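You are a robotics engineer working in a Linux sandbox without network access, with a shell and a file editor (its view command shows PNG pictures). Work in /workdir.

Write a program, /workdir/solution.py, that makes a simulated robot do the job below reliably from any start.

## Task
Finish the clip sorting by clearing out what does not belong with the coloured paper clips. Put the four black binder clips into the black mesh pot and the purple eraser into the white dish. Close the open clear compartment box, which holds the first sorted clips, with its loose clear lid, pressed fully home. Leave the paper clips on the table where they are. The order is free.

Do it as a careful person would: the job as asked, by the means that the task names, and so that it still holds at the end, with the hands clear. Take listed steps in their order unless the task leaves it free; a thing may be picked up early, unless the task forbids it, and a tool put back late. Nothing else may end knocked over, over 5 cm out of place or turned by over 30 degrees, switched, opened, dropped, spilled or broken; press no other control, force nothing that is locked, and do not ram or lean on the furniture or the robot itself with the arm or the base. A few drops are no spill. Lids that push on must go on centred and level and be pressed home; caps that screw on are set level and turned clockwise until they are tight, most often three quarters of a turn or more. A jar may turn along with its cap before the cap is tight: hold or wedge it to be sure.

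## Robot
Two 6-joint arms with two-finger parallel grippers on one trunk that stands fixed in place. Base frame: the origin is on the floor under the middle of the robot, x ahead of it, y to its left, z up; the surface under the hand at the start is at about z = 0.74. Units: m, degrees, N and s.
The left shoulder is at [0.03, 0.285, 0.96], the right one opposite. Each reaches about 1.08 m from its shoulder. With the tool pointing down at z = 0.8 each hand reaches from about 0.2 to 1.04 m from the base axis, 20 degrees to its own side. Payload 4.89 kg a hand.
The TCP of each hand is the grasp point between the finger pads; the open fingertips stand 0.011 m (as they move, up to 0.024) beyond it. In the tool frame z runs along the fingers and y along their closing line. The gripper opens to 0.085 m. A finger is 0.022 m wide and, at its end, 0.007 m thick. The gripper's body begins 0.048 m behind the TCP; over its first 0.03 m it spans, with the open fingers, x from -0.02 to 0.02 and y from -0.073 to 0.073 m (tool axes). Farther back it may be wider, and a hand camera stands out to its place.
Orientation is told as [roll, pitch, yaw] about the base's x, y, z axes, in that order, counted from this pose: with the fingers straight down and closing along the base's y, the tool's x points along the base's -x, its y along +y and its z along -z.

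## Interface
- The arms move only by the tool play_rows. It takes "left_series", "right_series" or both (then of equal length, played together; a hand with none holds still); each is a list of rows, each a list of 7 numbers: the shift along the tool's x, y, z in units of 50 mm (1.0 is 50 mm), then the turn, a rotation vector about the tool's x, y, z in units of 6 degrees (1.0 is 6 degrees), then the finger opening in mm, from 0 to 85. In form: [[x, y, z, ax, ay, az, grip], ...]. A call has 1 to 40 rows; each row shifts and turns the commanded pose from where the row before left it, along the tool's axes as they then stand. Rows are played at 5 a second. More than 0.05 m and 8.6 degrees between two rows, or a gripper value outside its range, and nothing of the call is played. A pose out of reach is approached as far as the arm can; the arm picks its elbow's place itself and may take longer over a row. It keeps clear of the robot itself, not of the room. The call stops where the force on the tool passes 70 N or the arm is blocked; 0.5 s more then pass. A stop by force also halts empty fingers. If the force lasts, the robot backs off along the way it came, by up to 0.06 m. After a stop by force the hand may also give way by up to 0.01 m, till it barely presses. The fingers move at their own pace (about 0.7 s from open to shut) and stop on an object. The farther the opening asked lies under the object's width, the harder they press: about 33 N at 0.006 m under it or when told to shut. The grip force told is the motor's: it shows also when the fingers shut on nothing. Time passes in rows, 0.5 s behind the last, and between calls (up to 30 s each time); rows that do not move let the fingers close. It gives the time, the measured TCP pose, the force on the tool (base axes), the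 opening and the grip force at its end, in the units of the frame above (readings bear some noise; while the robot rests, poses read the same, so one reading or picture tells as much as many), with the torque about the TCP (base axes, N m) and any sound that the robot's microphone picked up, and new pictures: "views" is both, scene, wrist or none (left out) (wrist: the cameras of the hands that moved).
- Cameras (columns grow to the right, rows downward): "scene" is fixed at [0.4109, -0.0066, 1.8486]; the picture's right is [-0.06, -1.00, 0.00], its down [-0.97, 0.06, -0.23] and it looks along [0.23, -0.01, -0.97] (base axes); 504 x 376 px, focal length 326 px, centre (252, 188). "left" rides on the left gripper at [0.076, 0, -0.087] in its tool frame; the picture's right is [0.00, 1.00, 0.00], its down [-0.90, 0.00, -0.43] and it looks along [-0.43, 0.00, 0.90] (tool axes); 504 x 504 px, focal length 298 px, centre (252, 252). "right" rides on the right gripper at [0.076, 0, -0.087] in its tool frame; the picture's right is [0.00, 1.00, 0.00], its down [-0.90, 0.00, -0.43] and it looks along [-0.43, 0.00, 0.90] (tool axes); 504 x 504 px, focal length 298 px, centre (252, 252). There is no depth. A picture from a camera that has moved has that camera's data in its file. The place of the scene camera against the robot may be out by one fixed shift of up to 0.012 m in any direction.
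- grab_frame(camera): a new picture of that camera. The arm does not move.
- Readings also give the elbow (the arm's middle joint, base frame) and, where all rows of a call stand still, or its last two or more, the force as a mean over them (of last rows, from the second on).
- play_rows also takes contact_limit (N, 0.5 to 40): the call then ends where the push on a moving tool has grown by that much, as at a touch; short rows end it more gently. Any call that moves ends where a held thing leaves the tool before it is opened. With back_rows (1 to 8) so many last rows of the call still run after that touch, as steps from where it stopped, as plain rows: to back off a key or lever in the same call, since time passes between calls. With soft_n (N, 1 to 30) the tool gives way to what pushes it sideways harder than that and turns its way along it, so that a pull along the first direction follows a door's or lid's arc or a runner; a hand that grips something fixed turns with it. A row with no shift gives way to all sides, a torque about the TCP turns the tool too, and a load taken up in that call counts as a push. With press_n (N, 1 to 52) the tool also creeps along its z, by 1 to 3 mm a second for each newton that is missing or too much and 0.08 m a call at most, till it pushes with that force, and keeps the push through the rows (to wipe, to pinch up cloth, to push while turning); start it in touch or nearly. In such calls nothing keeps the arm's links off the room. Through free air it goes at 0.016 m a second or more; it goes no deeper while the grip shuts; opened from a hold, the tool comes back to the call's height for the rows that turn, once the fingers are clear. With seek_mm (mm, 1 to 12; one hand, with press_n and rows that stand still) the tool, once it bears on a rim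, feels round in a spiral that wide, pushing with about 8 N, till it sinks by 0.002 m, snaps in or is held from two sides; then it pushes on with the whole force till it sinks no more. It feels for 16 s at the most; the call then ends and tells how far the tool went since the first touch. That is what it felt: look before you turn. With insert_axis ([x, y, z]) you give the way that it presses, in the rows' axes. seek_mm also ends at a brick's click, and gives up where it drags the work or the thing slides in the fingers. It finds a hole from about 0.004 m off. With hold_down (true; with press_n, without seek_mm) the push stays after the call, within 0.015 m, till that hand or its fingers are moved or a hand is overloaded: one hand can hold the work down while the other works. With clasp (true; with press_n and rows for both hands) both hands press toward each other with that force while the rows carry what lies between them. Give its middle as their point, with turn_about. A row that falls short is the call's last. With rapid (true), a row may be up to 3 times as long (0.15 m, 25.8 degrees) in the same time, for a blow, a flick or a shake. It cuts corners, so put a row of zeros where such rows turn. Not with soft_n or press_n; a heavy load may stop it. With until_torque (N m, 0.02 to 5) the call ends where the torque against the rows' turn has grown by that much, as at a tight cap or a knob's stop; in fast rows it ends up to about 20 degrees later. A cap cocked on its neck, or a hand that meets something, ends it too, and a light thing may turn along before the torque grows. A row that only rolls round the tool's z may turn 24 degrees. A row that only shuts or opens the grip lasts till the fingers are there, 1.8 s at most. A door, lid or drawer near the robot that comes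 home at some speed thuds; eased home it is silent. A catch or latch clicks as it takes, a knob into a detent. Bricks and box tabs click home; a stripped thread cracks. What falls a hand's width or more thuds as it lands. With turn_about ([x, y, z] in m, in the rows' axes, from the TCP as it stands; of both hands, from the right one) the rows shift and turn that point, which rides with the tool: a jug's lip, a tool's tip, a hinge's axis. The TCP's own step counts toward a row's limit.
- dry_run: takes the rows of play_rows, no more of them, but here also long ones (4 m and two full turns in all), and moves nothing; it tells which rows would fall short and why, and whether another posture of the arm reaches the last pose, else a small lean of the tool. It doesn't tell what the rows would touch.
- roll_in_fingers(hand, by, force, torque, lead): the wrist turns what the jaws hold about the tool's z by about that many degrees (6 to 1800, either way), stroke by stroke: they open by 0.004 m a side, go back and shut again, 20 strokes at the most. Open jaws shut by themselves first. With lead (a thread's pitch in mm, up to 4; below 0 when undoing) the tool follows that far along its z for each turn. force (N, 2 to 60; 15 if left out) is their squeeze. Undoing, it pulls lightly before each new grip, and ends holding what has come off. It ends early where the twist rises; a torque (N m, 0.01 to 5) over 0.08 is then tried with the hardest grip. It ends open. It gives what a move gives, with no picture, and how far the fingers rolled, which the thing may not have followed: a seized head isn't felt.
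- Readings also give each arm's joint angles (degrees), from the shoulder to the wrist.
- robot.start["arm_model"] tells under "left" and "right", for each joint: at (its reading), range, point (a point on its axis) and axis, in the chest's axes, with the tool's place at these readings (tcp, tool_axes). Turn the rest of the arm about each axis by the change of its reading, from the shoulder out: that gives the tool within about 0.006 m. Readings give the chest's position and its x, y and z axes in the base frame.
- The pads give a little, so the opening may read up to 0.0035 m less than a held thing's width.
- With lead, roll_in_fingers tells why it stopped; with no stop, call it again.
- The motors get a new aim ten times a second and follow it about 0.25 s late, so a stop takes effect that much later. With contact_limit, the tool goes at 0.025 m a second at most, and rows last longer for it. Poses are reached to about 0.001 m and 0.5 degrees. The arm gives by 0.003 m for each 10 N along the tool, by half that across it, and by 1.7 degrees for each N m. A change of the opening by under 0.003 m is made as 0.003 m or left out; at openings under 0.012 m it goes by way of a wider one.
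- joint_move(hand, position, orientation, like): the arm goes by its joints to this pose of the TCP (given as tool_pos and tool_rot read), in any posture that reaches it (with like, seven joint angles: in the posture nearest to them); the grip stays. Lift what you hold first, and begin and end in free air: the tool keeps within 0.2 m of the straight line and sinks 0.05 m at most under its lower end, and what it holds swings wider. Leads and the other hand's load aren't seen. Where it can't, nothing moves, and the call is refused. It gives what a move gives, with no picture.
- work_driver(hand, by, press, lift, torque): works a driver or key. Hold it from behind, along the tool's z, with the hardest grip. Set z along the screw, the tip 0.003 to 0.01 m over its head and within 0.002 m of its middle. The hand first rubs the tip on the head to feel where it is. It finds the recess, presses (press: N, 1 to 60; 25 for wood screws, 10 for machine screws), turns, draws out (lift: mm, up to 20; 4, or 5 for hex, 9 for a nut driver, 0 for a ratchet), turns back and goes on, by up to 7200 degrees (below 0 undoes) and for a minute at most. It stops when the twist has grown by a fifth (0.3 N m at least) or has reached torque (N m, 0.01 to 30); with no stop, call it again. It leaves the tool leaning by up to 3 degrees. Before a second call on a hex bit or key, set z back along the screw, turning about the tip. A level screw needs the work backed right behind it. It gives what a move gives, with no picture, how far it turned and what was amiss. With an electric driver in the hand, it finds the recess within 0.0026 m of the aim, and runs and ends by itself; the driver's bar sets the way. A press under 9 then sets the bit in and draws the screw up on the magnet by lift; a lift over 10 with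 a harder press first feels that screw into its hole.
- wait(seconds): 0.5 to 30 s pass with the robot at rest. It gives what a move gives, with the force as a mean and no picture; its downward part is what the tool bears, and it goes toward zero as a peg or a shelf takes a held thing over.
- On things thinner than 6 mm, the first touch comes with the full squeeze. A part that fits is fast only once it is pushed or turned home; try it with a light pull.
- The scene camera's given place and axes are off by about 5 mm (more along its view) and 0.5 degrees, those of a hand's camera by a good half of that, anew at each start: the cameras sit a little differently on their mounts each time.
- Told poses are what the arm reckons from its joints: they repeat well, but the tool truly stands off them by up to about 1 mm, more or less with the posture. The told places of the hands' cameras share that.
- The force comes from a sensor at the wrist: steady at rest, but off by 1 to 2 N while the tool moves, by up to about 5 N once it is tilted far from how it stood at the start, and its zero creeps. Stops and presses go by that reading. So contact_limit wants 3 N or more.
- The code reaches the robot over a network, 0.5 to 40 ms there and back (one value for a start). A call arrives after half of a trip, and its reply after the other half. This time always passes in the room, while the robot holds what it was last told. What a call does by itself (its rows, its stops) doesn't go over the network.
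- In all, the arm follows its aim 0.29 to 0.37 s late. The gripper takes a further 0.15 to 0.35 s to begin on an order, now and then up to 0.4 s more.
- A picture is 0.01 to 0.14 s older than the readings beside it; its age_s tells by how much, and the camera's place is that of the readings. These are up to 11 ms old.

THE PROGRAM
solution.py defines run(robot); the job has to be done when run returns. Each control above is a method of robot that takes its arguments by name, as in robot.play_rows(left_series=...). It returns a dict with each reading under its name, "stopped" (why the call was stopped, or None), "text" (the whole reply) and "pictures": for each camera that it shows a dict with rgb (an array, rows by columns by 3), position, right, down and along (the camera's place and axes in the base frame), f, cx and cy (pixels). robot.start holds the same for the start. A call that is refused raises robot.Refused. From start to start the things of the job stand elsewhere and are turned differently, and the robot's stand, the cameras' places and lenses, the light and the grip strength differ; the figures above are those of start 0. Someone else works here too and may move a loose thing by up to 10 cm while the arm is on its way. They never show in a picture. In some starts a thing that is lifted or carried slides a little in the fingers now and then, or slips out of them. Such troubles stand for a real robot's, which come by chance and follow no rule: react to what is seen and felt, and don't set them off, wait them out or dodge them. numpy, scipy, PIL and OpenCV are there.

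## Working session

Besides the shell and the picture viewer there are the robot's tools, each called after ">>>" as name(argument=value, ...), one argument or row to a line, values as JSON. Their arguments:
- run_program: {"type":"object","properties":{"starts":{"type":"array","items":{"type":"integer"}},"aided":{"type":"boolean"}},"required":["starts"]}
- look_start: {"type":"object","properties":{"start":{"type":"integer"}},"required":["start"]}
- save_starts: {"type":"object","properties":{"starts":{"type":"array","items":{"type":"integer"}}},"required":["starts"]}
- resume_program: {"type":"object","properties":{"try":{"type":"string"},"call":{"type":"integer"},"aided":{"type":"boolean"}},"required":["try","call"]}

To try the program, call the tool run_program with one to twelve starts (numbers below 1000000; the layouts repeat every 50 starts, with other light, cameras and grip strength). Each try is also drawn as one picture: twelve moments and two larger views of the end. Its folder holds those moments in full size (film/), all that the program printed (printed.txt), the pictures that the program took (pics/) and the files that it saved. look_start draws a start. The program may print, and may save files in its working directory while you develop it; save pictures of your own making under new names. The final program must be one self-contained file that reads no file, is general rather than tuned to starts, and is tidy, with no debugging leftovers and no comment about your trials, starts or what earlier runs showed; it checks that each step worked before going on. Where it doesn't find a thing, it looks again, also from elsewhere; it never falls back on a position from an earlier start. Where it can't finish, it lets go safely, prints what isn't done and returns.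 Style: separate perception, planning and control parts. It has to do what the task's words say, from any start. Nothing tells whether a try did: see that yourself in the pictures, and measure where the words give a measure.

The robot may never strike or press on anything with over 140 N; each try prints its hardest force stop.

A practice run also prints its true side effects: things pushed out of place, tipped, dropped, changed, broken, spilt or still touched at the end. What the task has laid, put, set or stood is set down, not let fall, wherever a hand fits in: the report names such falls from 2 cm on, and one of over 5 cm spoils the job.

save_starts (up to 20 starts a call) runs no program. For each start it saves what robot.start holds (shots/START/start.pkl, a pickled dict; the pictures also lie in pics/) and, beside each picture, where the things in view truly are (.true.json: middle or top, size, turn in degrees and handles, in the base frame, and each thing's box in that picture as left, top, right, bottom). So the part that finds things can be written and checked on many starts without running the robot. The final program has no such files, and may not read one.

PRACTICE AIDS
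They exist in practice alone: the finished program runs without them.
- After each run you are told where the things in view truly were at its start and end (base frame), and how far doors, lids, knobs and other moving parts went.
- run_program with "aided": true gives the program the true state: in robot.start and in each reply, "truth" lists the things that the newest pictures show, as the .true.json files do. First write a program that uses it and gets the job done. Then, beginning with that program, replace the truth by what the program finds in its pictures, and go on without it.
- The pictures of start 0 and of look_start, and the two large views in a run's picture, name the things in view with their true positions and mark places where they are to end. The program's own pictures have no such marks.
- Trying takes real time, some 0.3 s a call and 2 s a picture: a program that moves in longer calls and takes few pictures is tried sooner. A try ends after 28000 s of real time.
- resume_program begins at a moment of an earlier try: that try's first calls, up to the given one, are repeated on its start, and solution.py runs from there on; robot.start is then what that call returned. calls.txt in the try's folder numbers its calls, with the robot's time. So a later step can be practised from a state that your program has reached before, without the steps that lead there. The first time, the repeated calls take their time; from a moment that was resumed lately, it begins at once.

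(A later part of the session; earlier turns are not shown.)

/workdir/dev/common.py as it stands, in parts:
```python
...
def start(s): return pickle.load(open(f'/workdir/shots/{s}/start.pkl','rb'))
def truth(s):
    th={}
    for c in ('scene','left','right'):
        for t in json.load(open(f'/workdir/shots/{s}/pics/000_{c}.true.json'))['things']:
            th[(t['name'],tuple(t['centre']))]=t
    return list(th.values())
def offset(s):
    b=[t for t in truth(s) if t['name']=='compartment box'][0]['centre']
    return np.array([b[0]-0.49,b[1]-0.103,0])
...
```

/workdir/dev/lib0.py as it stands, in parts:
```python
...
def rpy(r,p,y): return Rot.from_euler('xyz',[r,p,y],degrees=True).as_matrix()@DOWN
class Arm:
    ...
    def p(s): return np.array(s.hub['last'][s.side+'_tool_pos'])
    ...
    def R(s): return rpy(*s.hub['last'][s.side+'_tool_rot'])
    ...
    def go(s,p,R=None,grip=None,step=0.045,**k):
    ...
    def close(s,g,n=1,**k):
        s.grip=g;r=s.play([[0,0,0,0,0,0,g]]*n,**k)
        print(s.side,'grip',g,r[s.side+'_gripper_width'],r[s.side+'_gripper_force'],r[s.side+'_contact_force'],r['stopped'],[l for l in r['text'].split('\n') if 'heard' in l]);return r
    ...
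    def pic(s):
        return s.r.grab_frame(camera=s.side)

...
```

View /workdir/view/a.png

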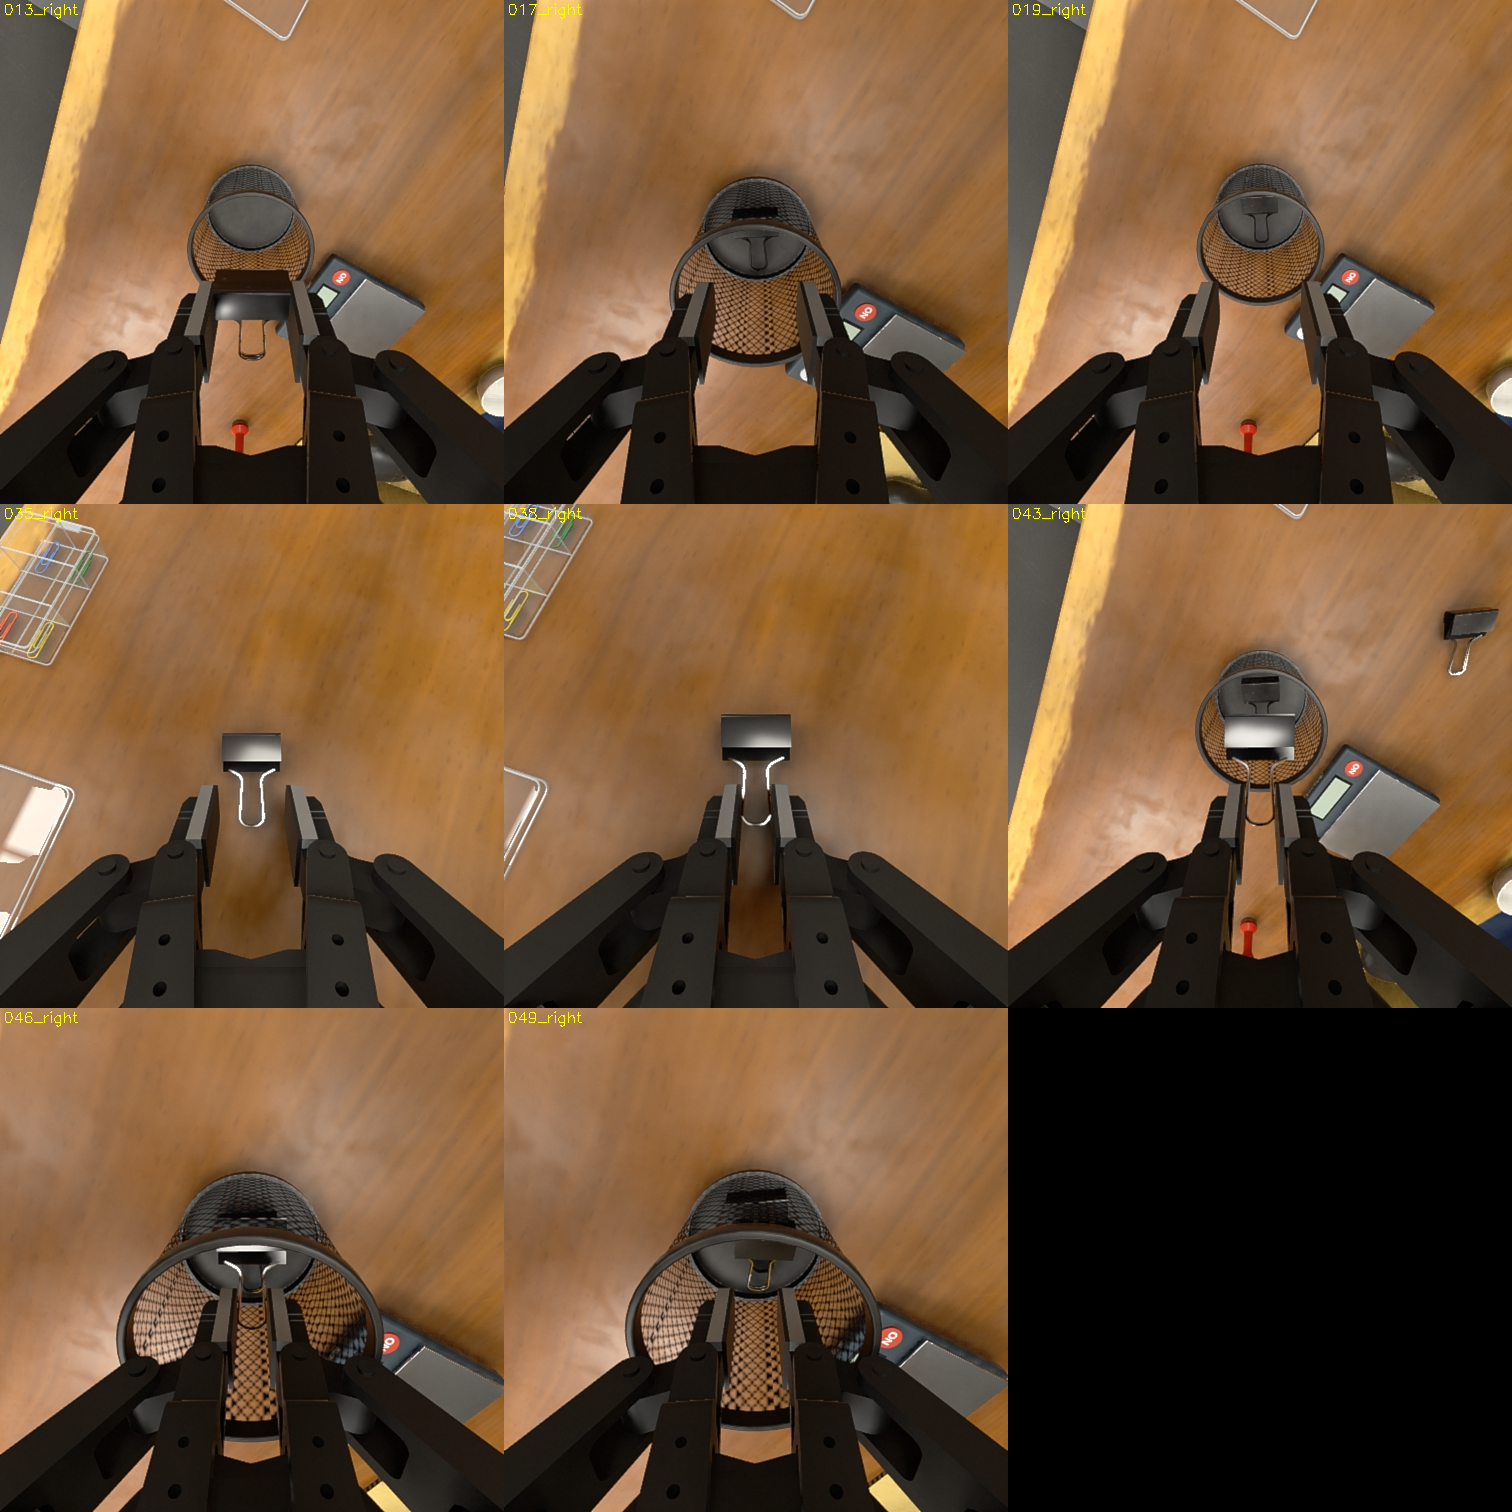

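```bash
cd /workdir; mkdir -p src; cat > src/a_head.py <<'E'
"""Clip sorting: lid onto the box, binder clips into the pot, eraser into the dish.

The parts are: models (shapes of the things and of the hand), perception (pictures
to poses), planning (poses to grasps and paths), control (paths to robot calls) and
the job, which ties them together and checks every step.
Lengths are in metres and angles in radians, in the robot's base frame.
"""
from dataclasses import dataclass, field
from functools import cached_property
from itertools import product

import cv2
import numpy as np
from scipy import ndimage, optimize
from scipy.spatial import ConvexHull
from scipy.spatial.transform import Rotation

E
cat > src/b_models.py <<'E'
# ======================================================================== models

TABLE = 0.74
UP = np.array([0.0, 0.0, 1.0])
FULL_OPENING = 0.085
CAMERA_IN_TOOL = np.array([0.076, 0.0, -0.087])


def unit(v):
    return v / np.linalg.norm(v, axis=-1, keepdims=True)


def turn(rotvec):
    return Rotation.from_rotvec(rotvec).as_matrix()


def yawed(angle):
    return turn(np.multiply.outer(angle, UP))


def angle_between(a, b):
    return Rotation.from_matrix(a.T @ b).magnitude()


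@dataclass
class Pose:
    """A place and the axes there, as the columns of rot."""
    pos: np.ndarray
    rot: np.ndarray

    def apply(self, points):
        return np.asarray(points) @ self.rot.T + self.pos

    def __matmul__(self, other):
        return Pose(self.apply(other.pos), self.rot @ other.rot)

    def inverse(self):
        return Pose(-self.rot.T @ self.pos, self.rot.T)

    def shifted(self, shift):
        return Pose(self.pos + shift, self.rot)

    def raised(self, height):
        return self.shifted(height * UP)


def cuboid(xs, ys, zs):
    return np.array(list(product(xs, ys, zs)))


def circle(radius, z, count=48):
    a = np.linspace(0, 2 * np.pi, count, endpoint=False)
    return np.column_stack([radius * np.cos(a), radius * np.sin(a), np.full(count, z)])


def polyline(corners, spacing=0.002):
    """Evenly spaced points along the straight lines between the corners."""
    corners = np.asarray(corners, float)
    return np.vstack([np.linspace(a, b, int(np.linalg.norm(b - a) / spacing) + 2)
                      for a, b in zip(corners, corners[1:])])


@dataclass
class Grip:
    """Where a thing can be pinched, in its own frame."""
    point: tuple
    axis: tuple
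    width: float
    cost: float = 0.0


@dataclass
class Shape:
    """A kind of thing, in its own frame."""
    name: str
    body: np.ndarray                                # corners of its solid part
    posts: list                                     # (point, radius): upright cylinders that cover it
    rests: list = field(default_factory=lambda: [np.eye(3)])   # the ways it can lie, likeliest first
    grips: list = field(default_factory=list)
    wire: np.ndarray = field(default_factory=lambda: np.empty((0, 3)))

    @cached_property
    def points(self):
        return np.vstack([self.body, self.wire])

    def lying(self, xy, yaw, rest=0, floor=TABLE):
        rot = yawed(yaw) @ self.rests[rest]
        return Pose(np.array([*xy, floor - (self.points @ rot[2]).min()]), rot)


POT_RADIUS, POT_INNER_RADIUS, POT_HEIGHT = 0.040, 0.037, 0.098
DISH_RADIUS, DISH_HEIGHT, DISH_FLOOR = 0.0385, 0.025, 0.003
BOX_LENGTH, BOX_WIDTH, BOX_HEIGHT = 0.093, 0.055, 0.021
LID_LENGTH, LID_WIDTH, LID_HEIGHT = 0.097, 0.059, 0.006

CLIP = Shape(
    "binder clip",
    body=np.vstack([cuboid([-0.010], [-0.016, 0.016], [-0.008, 0.008]),
                    cuboid([0.012], [-0.016, 0.016], [-0.001, 0.001])]),
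    wire=polyline([(0.016, -0.005, 0.001), (0.039, -0.006, 0.001), (0.042, 0, 0.001),
                   (0.039, 0.006, 0.001), (0.016, 0.005, 0.001)]),
    posts=[((0, -0.006, 0), 0.013), ((0, 0.006, 0), 0.013), ((0.033, 0, 0), 0.009)],
    rests=[turn([0, 0.14, 0]), turn([0, -np.pi / 2, 0]), turn([np.pi / 2, 0, 0])],
    grips=[Grip((0, 0, 0), (0, 1, 0), 0.032), Grip((0.032, 0, 0), (0, 1, 0), 0.014, cost=4.0),
           Grip((-0.004, 0, 0), (0, 0, 1), 0.016)])
ERASER = Shape(
    "eraser",
    body=cuboid([-0.031, 0.031], [-0.011, 0.011], [-0.006, 0.006]),
    posts=[((x, 0, 0), 0.014) for x in (-0.02, 0, 0.02)],
    rests=[np.eye(3), turn([np.pi / 2, 0, 0])],
    grips=[Grip((0, 0, 0), (0, 1, 0), 0.022), Grip((0, 0, 0), (0, 0, 1), 0.012),
           Grip((-0.01, 0, 0), (0, 1, 0), 0.022, cost=0.4), Grip((0.01, 0, 0), (0, 1, 0), 0.022, cost=0.4),
           Grip((0, 0, 0), (1, 0, 0), 0.062, cost=1.0)])
POT = Shape("pot", np.vstack([circle(POT_RADIUS, 0), circle(POT_RADIUS, POT_HEIGHT)]),
            posts=[((0, 0, 0), POT_RADIUS)])
DISH = Shape("dish", np.vstack([circle(0.025, 0), circle(DISH_RADIUS, DISH_HEIGHT)]),
             posts=[((0, 0, 0), DISH_RADIUS)])
BOX = Shape("box", cuboid([-BOX_LENGTH / 2, BOX_LENGTH / 2], [-BOX_WIDTH / 2, BOX_WIDTH / 2], [0, BOX_HEIGHT]),
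            posts=[((x, y, 0), 0.018) for x in (-0.032, 0, 0.032) for y in (-0.013, 0.013)])
LID = Shape("lid", cuboid([-LID_LENGTH / 2, LID_LENGTH / 2], [-LID_WIDTH / 2, LID_WIDTH / 2], [0, LID_HEIGHT]),
            posts=BOX.posts,
            grips=[Grip((x, 0, LID_HEIGHT / 2), (0, 1, 0), LID_WIDTH, cost=100 * abs(x)) for x in (0, -0.02, 0.02)])


@dataclass(eq=False)
class Thing:
    shape: Shape
    pose: Pose
    score: float = 0.0

    @property
    def xy(self):
        return self.pose.pos[:2]

    @property
    def points(self):
        return self.pose.apply(self.shape.points)

    def distance(self, other):
        return np.linalg.norm(self.xy - other.xy)

    def posts(self):
        """Rows of x, y, radius and top."""
        top = self.points[:, 2].max()
        return [[*self.pose.apply(point)[:2], radius, top] for point, radius in self.shape.posts]


def tip_reach(opening):
    """How far the fingertips stand beyond the TCP: they swing on links as they close."""
    return np.sqrt(0.0575 ** 2 - (opening / 2 - 0.0056) ** 2) - 0.033


def finger_balls(opening):
    """Rows of x, y, z and radius that cover the fingers' ends, in the tool frame."""
    half, tip = opening / 2, tip_reach(opening)
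    pads = [(x, half + 0.004, tip - back, 0.004) for x in (-0.007, 0.007) for back in (0.004, 0.018, 0.032)]
    one = np.array(pads + [(0, half + 0.007, tip - back, 0.007) for back in (0.012, 0.026)])
    return np.vstack([one, one * [1, -1, 1, 1]])


def hand_balls(opening):
    """Rows of x, y, z and radius that cover the rest of the hand and its camera."""
    half, tip = opening / 2, tip_reach(opening)
    knuckle, crank = np.array([half + 0.016, tip - 0.052]), np.array([0.05 + half / 5, -0.07])
    one = np.array([(0, *point, 0.015) for point in np.linspace(knuckle, crank, 3)])
    middle = [(0, 0, -0.07, 0.028), (0, 0, -0.1, 0.04), (0, 0, -0.14, 0.04), (0, 0, -0.19, 0.045),
              (0.078, 0, -0.102, 0.03), (0.055, 0, -0.13, 0.03)]
    return np.vstack([one, one * [1, -1, 1, 1], middle])


E
cat > src/d_plan.py <<'E'
# ====================================================================== planning

ROLL_LIMIT = np.radians(171)
HIGH_UP = TABLE + 0.46          # nothing on the table is taken to be taller
LOW_CLUTTER = 0.03              # height left free for things that are not tracked
HOVER = 0.045                   # height of the last look before a grasp or a release


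class Arm:
    """Closed-form kinematics of one arm with its elbow up, measured from the robot's own model."""

    def __init__(self, model, chest):
        point, axis = np.array(model["point"]) + chest, np.array(model["axis"])
        normal, hinge = axis[1], axis[5]
        centre = point[5] + hinge * (hinge @ (point[6] - point[5]))
        self.base = np.array([*point[0, :2], point[1, 2]])
        self.side = np.sign(self.base[1])
        self.upper = np.linalg.norm(np.cross(point[3] - point[1], normal))
        self.fore = np.linalg.norm(np.cross(point[4] - point[3], normal))
        self.offset = normal @ (centre - point[0])
        self.wrist = abs(hinge @ (centre - point[4]))
        self.tool = np.linalg.norm(model["tcp"] + chest - centre)

    def _wrist_axes(self, pos, axis):
        centre = pos - self.tool * axis
        x, y = (centre - self.base)[:, :2].T
        heading = np.arctan2(y, x) - np.arcsin(np.clip(self.offset / np.hypot(x, y), -1, 1))
        normal = yawed(heading)[:, :, 1]
        return centre, normal, unit(np.cross(axis, normal))

    def roll(self, pos, rot):
        """Angle of the last joint."""
        hinge = self._wrist_axes(pos, rot[:, :, 2])[2]
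        return np.arctan2((hinge * rot[:, :, 1]).sum(1), -(hinge * rot[:, :, 0]).sum(1))

    def rotation(self, pos, axis, roll):
        """The tool's axes, given its pointing direction and the angle of the last joint."""
        hinge = self._wrist_axes(pos, axis)[2]
        x = -np.cos(roll)[:, None] * hinge - np.sin(roll)[:, None] * np.cross(axis, hinge)
        return np.stack([x, np.cross(axis, x), axis], axis=2)

    def links(self, pos, rot):
        """The elbow's bend (0 where out of reach) and balls that cover forearm and wrist."""
        centre, normal, hinge = self._wrist_axes(pos, rot[:, :, 2])
        inner = centre - self.wrist * hinge
        outer = inner - self.offset * normal
        span = np.linalg.norm(outer - self.base, axis=1, keepdims=True)
        line = (outer - self.base) / span
        cosine = (span[:, 0] ** 2 - self.upper ** 2 - self.fore ** 2) / (2 * self.upper * self.fore)
        along = (span ** 2 + self.upper ** 2 - self.fore ** 2) / (2 * span)
        rise = np.sqrt(np.maximum(self.upper ** 2 - along ** 2, 0))
        elbow = self.base + along * line + rise * np.cross(line, normal)
        forearm = [elbow + share * (outer - elbow) for share in (0.25, 0.5, 0.75)]
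        balls = np.stack(forearm + [outer + 0.01 * self.side * normal, inner, centre], axis=1)
        return np.arccos(np.clip(cosine, -1, 1)), np.dstack([balls, np.full(balls.shape[:2], 0.05)])


class Space:
    """What is known of the room: the things, the bare table, and the stretch that the job covers.

    What stands beside that stretch is not mapped, so the arms are kept from swinging out of it.
    """

    def __init__(self, things, bare_table, arms):
        self.things, self.bare_table = things, bare_table
        spots = [circle(0.09, 0, 12)[:, :2] + thing.xy for thing in things]
        spots += [circle(0.2, 0, 12)[:, :2] + arm.base[:2] for arm in arms]
        self.bounds = ConvexHull(np.vstack(spots)).equations

    def outreach(self, balls):
        """How far each set of balls sticks out of the job's stretch."""
        beyond = (balls[..., :2] @ self.bounds[:, :2].T + self.bounds[:, 2]).max(-1) + balls[..., 3]
        return np.minimum(beyond, HIGH_UP - balls[..., 2] + balls[..., 3]).max(-1).clip(0)

    def gap(self, balls, ignore=()):
        """Least distance from each set of balls to the things."""
        posts = np.array([post for thing in self.things if thing not in ignore for post in thing.posts()])
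        if not len(posts):
            return np.ones(len(balls))
        aside = np.linalg.norm(balls[..., None, :2] - posts[:, :2], axis=-1) - posts[:, 2]
        above = balls[..., None, 2] - posts[:, 3]
        distance = np.hypot(aside.clip(0), above.clip(0)) + np.maximum(aside, above).clip(None, 0)
        return (distance - balls[..., None, 3]).min((-1, -2))


def carried(balls, pos, rot):
    """Balls given in the tool frame, at each of the poses."""
    centres = np.einsum("nij,kj->nki", rot, balls[:, :3]) + pos[:, None]
    return np.dstack([centres, np.broadcast_to(balls[:, 3], centres.shape[:2])])


def shortfall(value, wanted, scale):
    return (np.maximum(wanted - value, 0) / scale) ** 2


def pose_cost(arm, space, pos, rot, opening, ignore=()):
    """How unwelcome each tool pose is: infinite where the arm cannot take it or would hit something."""
    bend, links = arm.links(pos, rot)
    fingers = carried(finger_balls(opening), pos, rot)
    rest = np.concatenate([carried(hand_balls(opening), pos, rot), links], axis=1)
    finger_gap, rest_gap = space.gap(fingers, ignore), space.gap(rest, ignore)
    height = (rest[..., 2] - rest[..., 3]).min(1) - TABLE
    cost = (shortfall(bend, np.radians(30), np.radians(15)) + shortfall(finger_gap, 0.005, 0.003)
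            + shortfall(rest_gap, 0.025, 0.01) + shortfall(height, LOW_CLUTTER, 0.006)
            + (space.outreach(rest) / 0.04) ** 2)
    possible = ((bend > np.radians(9)) & (abs(arm.roll(pos, rot)) < ROLL_LIMIT)
                & (finger_gap > -0.002) & (rest_gap > 0.004) & (height > 0.015))
    return np.where(possible, cost, np.inf)


def stay_cost(arm, space, pos, rot, opening, ignore=()):
    """The cost of coming down to each pose from the look above it."""
    return np.maximum(pose_cost(arm, space, pos, rot, opening, ignore),
                      pose_cost(arm, space, pos + HOVER * UP, rot, FULL_OPENING, ignore))


def upright(yaw):
    """The tool pointing down; at yaw 0 the camera is on the robot's side."""
    return yawed(yaw) @ np.diag([-1.0, 1.0, -1.0])


def leaning(yaws, leans, tips=(0.0,)):
    """Tool axes for all mixes of yaw, lean about the closing line, and tipping of that line."""
    yaw, lean, tip = np.array(list(product(yaws, leans, tips))).T
    return upright(yaw) @ turn(np.outer(tip, [1, 0, 0])) @ turn(np.outer(lean, [0, 1, 0])), lean, tip


@dataclass
class Grasp:
    arm: Arm
    pose: Pose
    width: float
    cost: float
    load: Thing                 # the thing, with its pose in the tool frame

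    @property
    def opening(self):
        return min(self.width + 0.014, FULL_OPENING)


def grasps(arm, space, thing, leans, tips, tip_gap):
    """All ways for an arm to pinch a thing, with the fingertips tip_gap above its underside."""
    floor, top = thing.points[:, 2].min(), thing.points[:, 2].max()
    pad = cuboid(np.linspace(-0.01, 0.01, 9), [0], np.linspace(-0.03, 0, 16))
    found = []
    for grip in thing.shape.grips:
        point, axis = thing.pose.apply(grip.point), thing.pose.rot @ grip.axis
        if abs(axis[2]) > 0.3:
            continue
        yaw = np.arctan2(-axis[0], axis[1])
        rot, lean, tip = leaning([yaw, yaw + np.pi], leans, tips)
        balls = carried(finger_balls(grip.width), np.zeros((len(rot), 3)), rot)
        height = max(floor + tip_gap, point[2] - 0.008) - (balls[..., 2] - balls[..., 3]).min(1)
        pads = np.einsum("nij,kj->nki", rot, pad + [0, 0, tip_reach(grip.width)])
        touching = 1e-6 + (pads[..., 2] + height[:, None] < min(top, 2 * point[2] - floor))
        patch = (pads * touching[..., None]).sum(1) / touching.sum(1)[:, None]
        pos = np.column_stack([point[:2] - patch[:, :2], height])
        opening = min(grip.width + 0.014, FULL_OPENING)
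        cost = (stay_cost(arm, space, pos, rot, opening, [thing]) + grip.cost
                + (lean / np.radians(30)) ** 2 + (tip * grip.width / 0.003) ** 2)
        for i in np.flatnonzero(np.isfinite(cost)):
            pose = Pose(pos[i], rot[i])
            found.append(Grasp(arm, pose, grip.width, cost[i], Thing(thing.shape, pose.inverse() @ thing.pose)))
    return found


def cheapest(pos, rot, cost):
    best = np.argmin(cost)
    return Pose(pos[best], rot[best]), cost[best]


ALL_YAWS = np.radians(np.arange(0, 360, 7.5))


def into_pot(space, grasp, pot):
    """The tool upright with the load in the pot's mouth, as deep as the knuckles allow, and its cost."""
    fingers = finger_balls(grasp.width)
    outline = np.vstack([np.column_stack([grasp.load.points, np.zeros(len(grasp.load.points))]), fingers])
    shifts = cuboid(np.arange(-0.025, 0.025, 0.001), np.arange(-0.015, 0.015, 0.001), [0])
    spread = (np.linalg.norm(outline[:, :2] - shifts[:, None, :2], axis=2) + outline[:, 3]).max(1)
    rot = upright(ALL_YAWS)
    depth = 0.033 - tip_reach(grasp.width)
    pos = pot.pose.pos + (POT_HEIGHT - depth) * UP - rot @ shifts[spread.argmin()]
    cost = np.maximum(pose_cost(grasp.arm, space, pos, rot, grasp.width, space.things),
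                      pose_cost(grasp.arm, space, pos + 0.08 * UP, rot, grasp.width, space.things))
    return cheapest(pos, rot, cost + shortfall(POT_INNER_RADIUS - spread.min(), 0.002, 0.002)
                    + roll_change(grasp, pos, rot))


def roll_change(grasp, pos, rot):
    """A slight preference for turning the wrist little on the way."""
    before = grasp.arm.roll(grasp.pose.pos[None], grasp.pose.rot[None])
    return 0.05 * abs(grasp.arm.roll(pos, rot) - before)


def set_down(grasp, rot, xy, floor):
    """Tool places that put the middle of the load over xy with its lowest point on the floor."""
    points = np.einsum("nij,kj->nki", rot, grasp.load.points)
    middle = (points.min(1) + points.max(1)) / 2
    return np.column_stack([xy - middle[:, :2], floor - points[..., 2].min(1)])


def into_dish(space, grasp, dish):
    """The tool's pose with the load about level on the dish's floor, and its cost."""
    rot, lean, _ = leaning(ALL_YAWS, np.radians(np.arange(-60, 21, 5)))
    pos = set_down(grasp, rot, dish.xy, TABLE + DISH_FLOOR)
    slope = np.arcsin(abs((rot @ grasp.load.pose.rot)[:, 2, 0]).clip(0, 1))
    cost = (stay_cost(grasp.arm, space, pos + 0.005 * UP, rot, grasp.width, [dish, *loads_of(space, grasp)])
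            + (slope / np.radians(12)) ** 2 + roll_change(grasp, pos, rot))
    return cheapest(pos, rot, cost if grasp.width < DISH_RADIUS else cost + np.inf)


def loads_of(space, grasp):
    """The tracked thing that a grasp takes, as long as it still counts as lying on the table."""
    place = grasp.pose.apply(grasp.load.pose.pos)
    return [thing for thing in space.things
            if thing.shape is grasp.load.shape and np.linalg.norm(thing.pose.pos - place) < 0.005]


def onto_table(space, grasp, spot):
    """The tool's pose with the load lying at a spot as it lay before, and its cost."""
    rot = yawed(ALL_YAWS) @ grasp.pose.rot
    pos = set_down(grasp, rot, spot, TABLE)
    cost = stay_cost(grasp.arm, space, pos, rot, grasp.opening, loads_of(space, grasp))
    return cheapest(pos, rot, cost + roll_change(grasp, pos, rot))


def plan_transfer(arms, space, thing, deliver, relay_spot):
    """The best grasp of a thing, and whether it takes it to its goal (else only to the relay spot)."""
    leans, tips = np.radians(np.arange(-45, 46, 5)), np.radians([-10, 0, 10])
    options = sorted((g for arm in arms for g in grasps(arm, space, thing, leans, tips, 0.003)), key=lambda g: g.cost)
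    best, best_cost, relay_cost = None, np.inf, 3.0
    for grasp in options[:120]:
        if grasp.cost >= best_cost:
            break
        direct, relayed = grasp.cost + deliver(grasp)[1], np.inf
        if relay_spot is not None and grasp.cost + relay_cost < min(direct, best_cost):
            relayed = grasp.cost + relay_cost + onto_table(space, grasp, relay_spot)[1]
        if min(direct, relayed) < best_cost:
            best, best_cost = (grasp, direct <= relayed), min(direct, relayed)
    return best


E
cat > dev/simplan.py <<'E'
import sys,time; sys.path.insert(0,'dev')
from common import *
exec(open('src/a_head.py').read()+open('src/b_models.py').read()+open('src/d_plan.py').read())
def quad(a,b,c,d):
    a,b,c,d=map(np.array,(a,b,c,d));u=np.linspace(0,1,45)[:,None,None];v=np.linspace(0,1,45)[None,:,None]
    return ((a*(1-u)+b*u)*(1-v)+(d*(1-u)+c*u)*v).reshape(-1,3)
from scipy.spatial import cKDTree
WALL=cKDTree(np.vstack([quad((0.73,0.405,0.74),(0.96,0.365,0.74),(0.966,0.40,1.16),(0.738,0.44,1.16)),quad((0.959,0.34,0.74),(1.287,0.265,0.74),(1.29,0.30,1.155),(0.966,0.375,1.155)),quad((0.83,-0.518,0.74),(1.24,-0.518,0.74),(1.24,-0.515,1.13),(0.83,-0.515,1.13)),quad((0.83,-0.518,0.74),(0.83,-0.76,0.74),(0.83,-0.76,1.13),(0.83,-0.515,1.13))]))
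def wall_gap(arm,pos,rot,off,opening=0.085):
    b=np.concatenate([arm.links(pos,rot)[1],carried(hand_balls(opening),pos,rot),carried(finger_balls(opening),pos,rot)],1)
    return (WALL.query(b[...,:3]-off)[0]-b[...,3]).min()
def thing_of(t):
    c=np.array(t['centre']);y=np.radians(t.get('yaw',0));n=t['name']
    if n=='binder clip':
        y+=np.pi/2;return Thing(CLIP,CLIP.lying(c[:2]-0.016*np.array([np.cos(y),np.sin(y)]),y))
    sh={'eraser':ERASER,'pen pot':POT,'weighing dish':DISH,'compartment box':BOX,'box lid':LID}.get(n)
    if sh is BOX: c=c+0.003*np.array([np.cos(y),np.sin(y),0])
    return Thing(sh,sh.lying(c[:2],y)) if sh else None
def lean_of(R): return np.degrees(np.arccos(-R[2,2]))*(1 if R[2,0]<=0 else -1)
if __name__=='__main__':
  rng=np.random.default_rng(int(sys.argv[2]) if len(sys.argv)>2 else 0);jit=float(sys.argv[1])
  for s in range(30):
    d=start(s);off=offset(s)
    arms=[Arm(d['arm_model'][k],np.array(d['chest position'])) for k in('left','right')]
    things=[x for x in map(thing_of,truth(s)) if x and x.shape is not LID]
    if jit:
        for t in things:
            if t.shape in (CLIP,ERASER) or t.shape is CLIP: pass
    sp=Space(things,None,arms)
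    pot=[t for t in things if t.shape is POT][0];dish=[t for t in things if t.shape is DISH][0]
    out=[];t0=time.time()
    for th in sorted([t for t in things if t.shape is CLIP],key=lambda t:t.xy[1])+[t for t in things if t.shape is ERASER]:
        if jit: th.pose=th.shape.lying(th.xy,rng.uniform(0,6.3))
        deliver=(lambda g:into_pot(sp,g,pot)) if th.shape is CLIP else (lambda g:into_dish(sp,g,dish))
        spot=np.array([0.66,0.06])+off[:2];txt=''
        for k in range(2):
            r=plan_transfer(arms,sp,th,deliver,spot if k==0 else None)
            if r is None: txt+=' NONE';break
            g,direct=r
            rel,c=deliver(g) if direct else onto_table(sp,g,spot)
            wg=min(wall_gap(g.arm,np.array([p.pos,p.pos+HOVER*UP,p.pos+0.1*UP]),np.array([p.rot]*3),off) for p in(g.pose,rel))
            txt+=f" {'L' if g.arm.side>0 else 'R'}{lean_of(g.pose.rot):.0f}/{g.width*1000:.0f} c{g.cost:.1f}+{c:.1f}"+(f'({lean_of(rel.rot):.0f})' if th.shape is ERASER else '')+(f' W{wg*1000:.0f}' if wg<0.06 else '')
            if direct:break
            th.pose=rel@g.load.pose;txt+=' >'
        out.append(txt);things.remove(th)
    print(s,'|'.join(out),'%.1fs'%(time.time()-t0))
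E
sed -i 's/@dataclass\nclass Shape/XX/' src/b_models.py; python3 - <<'E'
s=open('/workdir/src/b_models.py').read()
s=s.replace("@dataclass\nclass Shape","@dataclass(eq=False)\nclass Shape")
open('/workdir/src/b_models.py','w').write(s)
E
python3 dev/simplan.py 0
```

```text
0  R0/32 c0.0+0.0| L0/32 c0.0+0.0| L0/32 c0.0+0.0| L-15/32 c0.4+0.0 W15| L-25/22 c1.0+0.0(-25) W18 > R-15/22 c0.2+0.3(-20) 4.1s
1  R0/32 c0.0+0.0| R0/32 c0.0+0.0| L0/32 c0.0+0.0| R-35/32 c1.9+0.0| R15/22 c0.2+0.3(15) 0.5s
2  R15/32 c0.2+0.0| R5/32 c0.0+0.0| R0/32 c0.0+0.0| L-10/32 c0.2+0.2 W33| L20/22 c0.7+0.0(20) W26 > R30/22 c1.0+2.5(45) 5.7s
3  R-10/32 c1.2+1.1| L0/32 c0.0+0.0| L0/32 c0.0+0.0| L15/32 c0.3+0.0 W31| L-14/22 c3.3+0.0(-10) W11 0.6s
4  R-15/32 c0.3+0.0| R0/32 c0.0+0.0| R0/32 c0.0+0.0| L25/32 c1.4+0.0| R20/22 c0.4+0.3(25) 1.5s
5  R0/32 c0.0+0.0| R0/32 c0.0+0.0| R0/32 c0.0+0.0| L-20/32 c1.0+0.0 W34| R25/22 c0.7+0.2(30) 3.0s
6  R0/32 c0.0+0.0| Rnan/32 c0.0+0.0| R0/32 c0.0+0.0| R0/32 c0.0+0.0| R-18/22 c1.9+0.2(-15) W47 0.9s
7  R0/32 c0.0+0.4| L0/32 c0.0+0.3| L0/32 c0.0+0.4| L10/32 c0.1+0.4 W53| L15/62 c1.4+0.0(15) > R15/22 c0.2+0.2(20) 4.3s
8  R0/32 c0.0+0.0| R0/32 c0.0+0.0| R0/32 c0.0+0.0| L10/32 c0.1+0.1 W27| L-15/22 c0.4+0.0(-15) W24 > R25/22 c0.7+0.3(30) 5.9s
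9  R15/32 c0.3+0.0| Rnan/32 c0.0+0.0| R0/32 c0.0+0.0| L-10/32 c0.2+0.0 W58| L15/62 c1.4+0.0(15) W58 > R30/22 c1.0+1.0(40) 5.8s
10  R-5/32 c0.0+0.0| L0/32 c0.0+0.0| L0/32 c0.0+0.0| L-15/32 c0.3+0.0 W44| R35/22 c1.4+0.5(40) 1.7s
11  R0/32 c0.0+0.0| L0/32 c0.0+0.0| L0/32 c0.0+0.0| L20/32 c0.8+0.0 W53| R25/22 c0.7+0.3(30) 1.9s
12  L0/32 c0.0+0.0| L0/32 c0.0+0.0| L0/32 c0.0+0.0| R0/32 c0.0+0.0| R-15/22 c0.2+0.2(-20) 1.7s
13  R5/32 c0.1+0.1| L0/32 c0.0+0.1| L0/32 c0.0+0.0| L20/32 c1.9+0.0 W55| R30/22 c1.0+0.5(35) 3.1s
14  R-5/32 c0.0+0.0| L0/32 c0.0+0.0| L0/32 c0.0+0.0| L0/32 c0.0+0.0 W37| L30/22 c1.9+0.2(35) W40 0.8s
15  R0/32 c0.0+0.0| R0/32 c0.0+0.0| R0/32 c0.0+0.0| L-20/32 c0.5+0.0 W44| R15/22 c0.2+0.2(20) 1.2s
16  R0/32 c0.0+0.4| R0/32 c0.0+0.3| R0/32 c0.0+0.3| R-40/32 c2.8+0.3| R35/22 c1.4+0.0(35) 1.1s
17  L0/32 c0.0+0.0| R0/32 c0.0+0.0| R0/32 c0.0+0.0| R0/32 c0.0+0.0| R30/22 c1.4+0.1(30) 1.2s
18  L-15/32 c0.3+0.0| R0/32 c0.0+0.0| L0/32 c0.0+0.0| L15/32 c0.4+0.0 W15| R25/22 c0.7+0.3(30) 2.8s
19  R10/32 c0.1+0.0| R0/32 c0.0+0.0| L0/32 c0.0+0.0| L20/32 c0.4+0.0| R15/22 c0.2+0.2(20) 1.2s
20  R0/32 c0.0+0.1| R0/32 c0.0+0.0| R0/32 c0.0+0.0| R10/32 c0.1+0.0| L20/62 c4.0+0.0(20) W-7 > R15/22 c0.2+0.2(15) 1.9s
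21  R0/32 c0.0+0.0| R0/32 c0.0+0.0| R0/32 c0.0+0.0| L15/32 c0.4+0.0| R20/22 c0.6+0.0(20) 0.3s
22  R0/32 c0.0+0.0| R-15/14 c4.3+0.0| R0/32 c0.0+0.0| R15/32 c0.3+0.0| R20/22 c0.4+0.4(25) 1.6s
23  R-5/32 c0.0+0.0| L-10/32 c0.1+0.0| R0/32 c0.0+0.0| L20/32 c0.9+0.0 W57| L0/22 c0.0+0.0(0) > R30/22 c1.0+2.6(45) 5.3s
24  R10/32 c0.1+0.1| Lnan/32 c0.0+0.0| L0/32 c0.0+0.1| L0/32 c0.0+0.0| L20/62 c1.7+0.0(20) W41 > R20/22 c0.4+0.3(25) 3.4s
25  R0/32 c0.0+0.0| R0/32 c0.0+0.0| R0/32 c0.0+0.0| R-35/32 c1.7+0.0| R25/22 c0.7+0.5(30) 3.1s
26  R0/32 c0.0+1.1| R0/32 c0.0+1.1| R0/32 c0.0+1.0| R-15/32 c0.2+1.1| L-22/22 c6.7+0.0(-22) W2 > R15/22 c0.2+0.2(20) 2.2s
27  R0/32 c0.0+0.0| R0/32 c0.0+0.0| R0/32 c0.0+0.0| L0/32 c0.0+0.0 W41| L25/62 c2.0+0.0(25) W21 > R15/22 c0.2+0.2(20) 2.3s
28  R0/32 c0.0+0.0| L0/32 c0.0+0.0| R0/32 c0.0+0.0| L0/32 c0.0+0.0| L-25/22 c1.2+0.0(-25) W36 > R-15/22 c0.2+0.2(-20) 3.6s
29  R0/32 c0.0+0.0| R0/32 c0.0+0.0| R0/32 c0.0+0.0| L-5/32 c0.0+0.0| L-15/62 c1.4+0.0(-15) W54 > R-15/22 c0.2+0.3(-20) 4.8s/workdir/dev/simplan.py:19: RuntimeWarning: invalid value encountered in arccos
  def lean_of(R): return np.degrees(np.arccos(-R[2,2]))*(1 if R[2,0]<=0 else -1)
```

```bash
cd /workdir; sed -i 's/np.arccos(-R\[2,2\])/np.arccos(np.clip(-R[2,2],-1,1))/' dev/simplan.py; python3 - <<'E'
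s=open('dev/simplan.py').read()
s=s.replace("    sp=Space(things,None,arms)\n","""    sp=Space(things,None,arms)
    if len(sys.argv)>3: sp.outreach=lambda b:(0.07-(WALL.query(b[...,:3]-off,distance_upper_bound=0.13)[0]-b[...,3]).min(-1)).clip(0)*2.5
""")
open('dev/simplan.py','w').write(s)
E
python3 dev/simplan.py 0 0 known
cat dev/lib0.py > solution.py; cat >> solution.py <<'E'
def run(robot):
    hub={'last':robot.start}
    L=Arm(robot,'left',hub);Rr=Arm(robot,'right',hub)
    L.go([0.42,0.2,1.12]);Rr.go([0.42,-0.2,1.12])
    for a,s in ((L,1),(Rr,-1)):
        for x,y,z,pitch in ((0.42,0.12,1.08,0),(0.62,0.12,1.08,0),(0.80,0.12,1.08,0),(0.86,0.12,1.08,-15),(0.80,0.2,1.26,-15),(0.70,0.33,1.3,-10),(0.66,0.2,1.3,-10),(0.55,0.33,1.3,-10)):
            a.go([x,s*y,z],rpy(0,pitch,0));a.pic()
        a.go([0.36,s*0.36,1.2],rpy(0,0,0))
E
```

```text
0  R0/32 c0.0+0.0| L0/32 c0.0+0.0| L0/32 c0.0+0.0| L-30/32 c1.1+0.0| L-36/22 c3.3+0.0(-36) > R-15/22 c0.2+0.0(-15) 12.0s
1  R0/32 c0.0+0.0| R0/32 c0.0+0.0| L0/32 c0.0+0.0| L20/32 c0.4+0.0| R-15/22 c0.2+0.0(-15) 1.9s
2  R15/32 c0.2+0.0| R5/32 c0.0+0.0| R0/32 c0.0+0.0| L-20/32 c0.5+0.2| L-40/22 c1.9+0.0(-40) > R30/22 c1.0+2.4(45) 32.5s
3  R5/32 c0.2+0.0| R0/32 c0.0+0.0| R0/32 c0.0+0.0| L30/32 c1.0+0.0| L30/62 c2.3+0.0(30) > R0/22 c0.0+0.0(0) 2.6s
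4  R-15/32 c0.3+0.0| R0/32 c0.0+0.0| R0/32 c0.0+0.0| L5/32 c0.1+0.0| R20/22 c0.4+0.2(25) 10.6s
5  R0/32 c0.0+0.0| R0/32 c0.0+0.0| R0/32 c0.0+0.0| L25/32 c2.7+0.0 W47| R20/22 c0.4+0.2(25) 14.3s
6  R0/32 c0.0+0.0| R0/32 c0.0+0.0| R0/32 c0.0+0.0| R0/32 c0.0+0.0| R10/22 c2.6+0.0(0) W53 3.5s
7  R0/32 c0.0+0.0| R0/32 c0.0+0.0| R0/32 c0.0+0.0| R20/32 c0.6+0.0| L15/62 c1.3+0.0(15) > R5/22 c0.0+0.1(5) 9.8s
8  R0/32 c0.0+0.0| R0/32 c0.0+0.0| R0/32 c0.0+0.0| L25/32 c0.7+0.1| L-30/22 c1.0+0.0(-30) > R25/22 c0.7+0.2(30) 35.6s
9  R15/32 c0.3+0.0| R0/32 c0.0+0.0| R0/32 c0.0+0.0| L-15/32 c0.2+0.0| L10/22 c0.1+0.0(10) > R30/22 c1.0+0.5(35) 39.4s
10  R-5/32 c0.0+0.0| L0/32 c0.0+0.0| L0/32 c0.0+0.0| L20/32 c0.7+0.0| R30/22 c1.0+0.3(35) 3.2s
11  R0/32 c0.0+0.0| L0/32 c0.0+0.0| L0/32 c0.0+0.0| R-25/32 c0.8+0.0| R20/22 c0.4+0.2(25) 8.5s
12  L0/32 c0.0+0.0| L0/32 c0.0+0.0| L0/32 c0.0+0.0| R0/32 c0.0+0.0| R-10/22 c0.1+0.0(-10) 3.1s
13  R0/32 c0.0+0.0| R0/32 c0.0+0.0| R0/32 c0.0+0.0| L-25/32 c0.9+0.0| R25/22 c0.7+0.4(30) 17.0s
14  R0/32 c0.0+0.0| L0/32 c0.0+0.0| L0/32 c0.0+0.0| L15/32 c0.2+0.0| L31/22 c3.5+0.2(35) W51 3.9s
15  R0/32 c0.0+0.0| R0/32 c0.0+0.0| R0/32 c0.0+0.0| L-30/32 c1.0+0.0| R-15/22 c0.2+0.0(-15) 4.2s
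16  R0/32 c0.0+0.0| R0/32 c0.0+0.0| R0/32 c0.0+0.0| R-40/32 c2.8+0.0| R35/22 c1.4+0.0(35) 1.4s
17  L0/32 c0.0+0.0| R0/32 c0.0+0.0| R0/32 c0.0+0.0| R0/32 c0.0+0.0| R30/22 c1.4+0.0(30) 1.7s
18  R0/32 c0.0+0.0| R0/32 c0.0+0.0| L0/32 c0.0+0.0| R25/32 c0.7+0.0| R20/22 c0.4+0.2(25) 18.4s
19  R10/32 c0.1+0.0| R0/32 c0.0+0.0| L0/32 c0.0+0.0| L20/32 c0.4+0.0| R-5/22 c0.0+0.0(-5) 2.2s
20  R0/32 c0.0+0.0| R0/32 c0.0+0.0| R0/32 c0.0+0.0| R10/32 c0.1+0.0| L18/62 c19.5+0.0(18) W36 > R-5/22 c0.0+0.0(-5) 3.3s
21  R0/32 c0.0+0.0| R0/32 c0.0+0.0| R0/32 c0.0+0.0| L15/32 c0.3+0.0| R20/22 c0.6+0.0(20) 3.7s
22  R0/32 c0.0+0.0| R-15/14 c4.3+0.0| R0/32 c0.0+0.0| R15/32 c0.3+0.0| R15/22 c0.2+0.2(20) 8.4s
23  R-5/32 c0.0+0.0| L-10/32 c0.1+0.0| R0/32 c0.0+0.0| L-20/32 c0.6+0.0| L0/22 c0.0+0.0(0) > R30/22 c1.0+1.4(40) 42.9s
24  R0/32 c0.0+0.0| L0/32 c0.0+0.0| R0/32 c0.0+0.0| L-5/32 c0.2+0.0| L-35/62 c2.4+0.0(-35) > R15/22 c0.2+0.2(15) 17.9s
25  R0/32 c0.0+0.0| R0/32 c0.0+0.0| R0/32 c0.0+0.0| R-35/32 c1.7+0.0| R25/22 c0.7+0.2(30) 27.1s
26  R0/32 c0.0+0.0| R0/32 c0.0+0.0| R0/32 c0.0+0.0| R15/32 c0.2+0.0| L-31/62 c15.5+0.0(-31) > R0/22 c0.0+0.0(0) 6.0s
27  R0/32 c0.0+0.0| R0/32 c0.0+0.0| R0/32 c0.0+0.0| L-10/32 c0.1+0.0| L-45/62 c7.1+0.0(-45) W39 > R-10/22 c0.1+0.0(-10) 7.6s
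28  R0/32 c0.0+0.0| L0/32 c0.0+0.0| R0/32 c0.0+0.0| L5/32 c0.0+0.0| R41/22 c4.9+0.0(40) 14.1s
29  R0/32 c0.0+0.0| R0/32 c0.0+0.0| R0/32 c0.0+0.0| L0/32 c0.0+0.0| R36/22 c4.4+0.0(35) 25.5s
```

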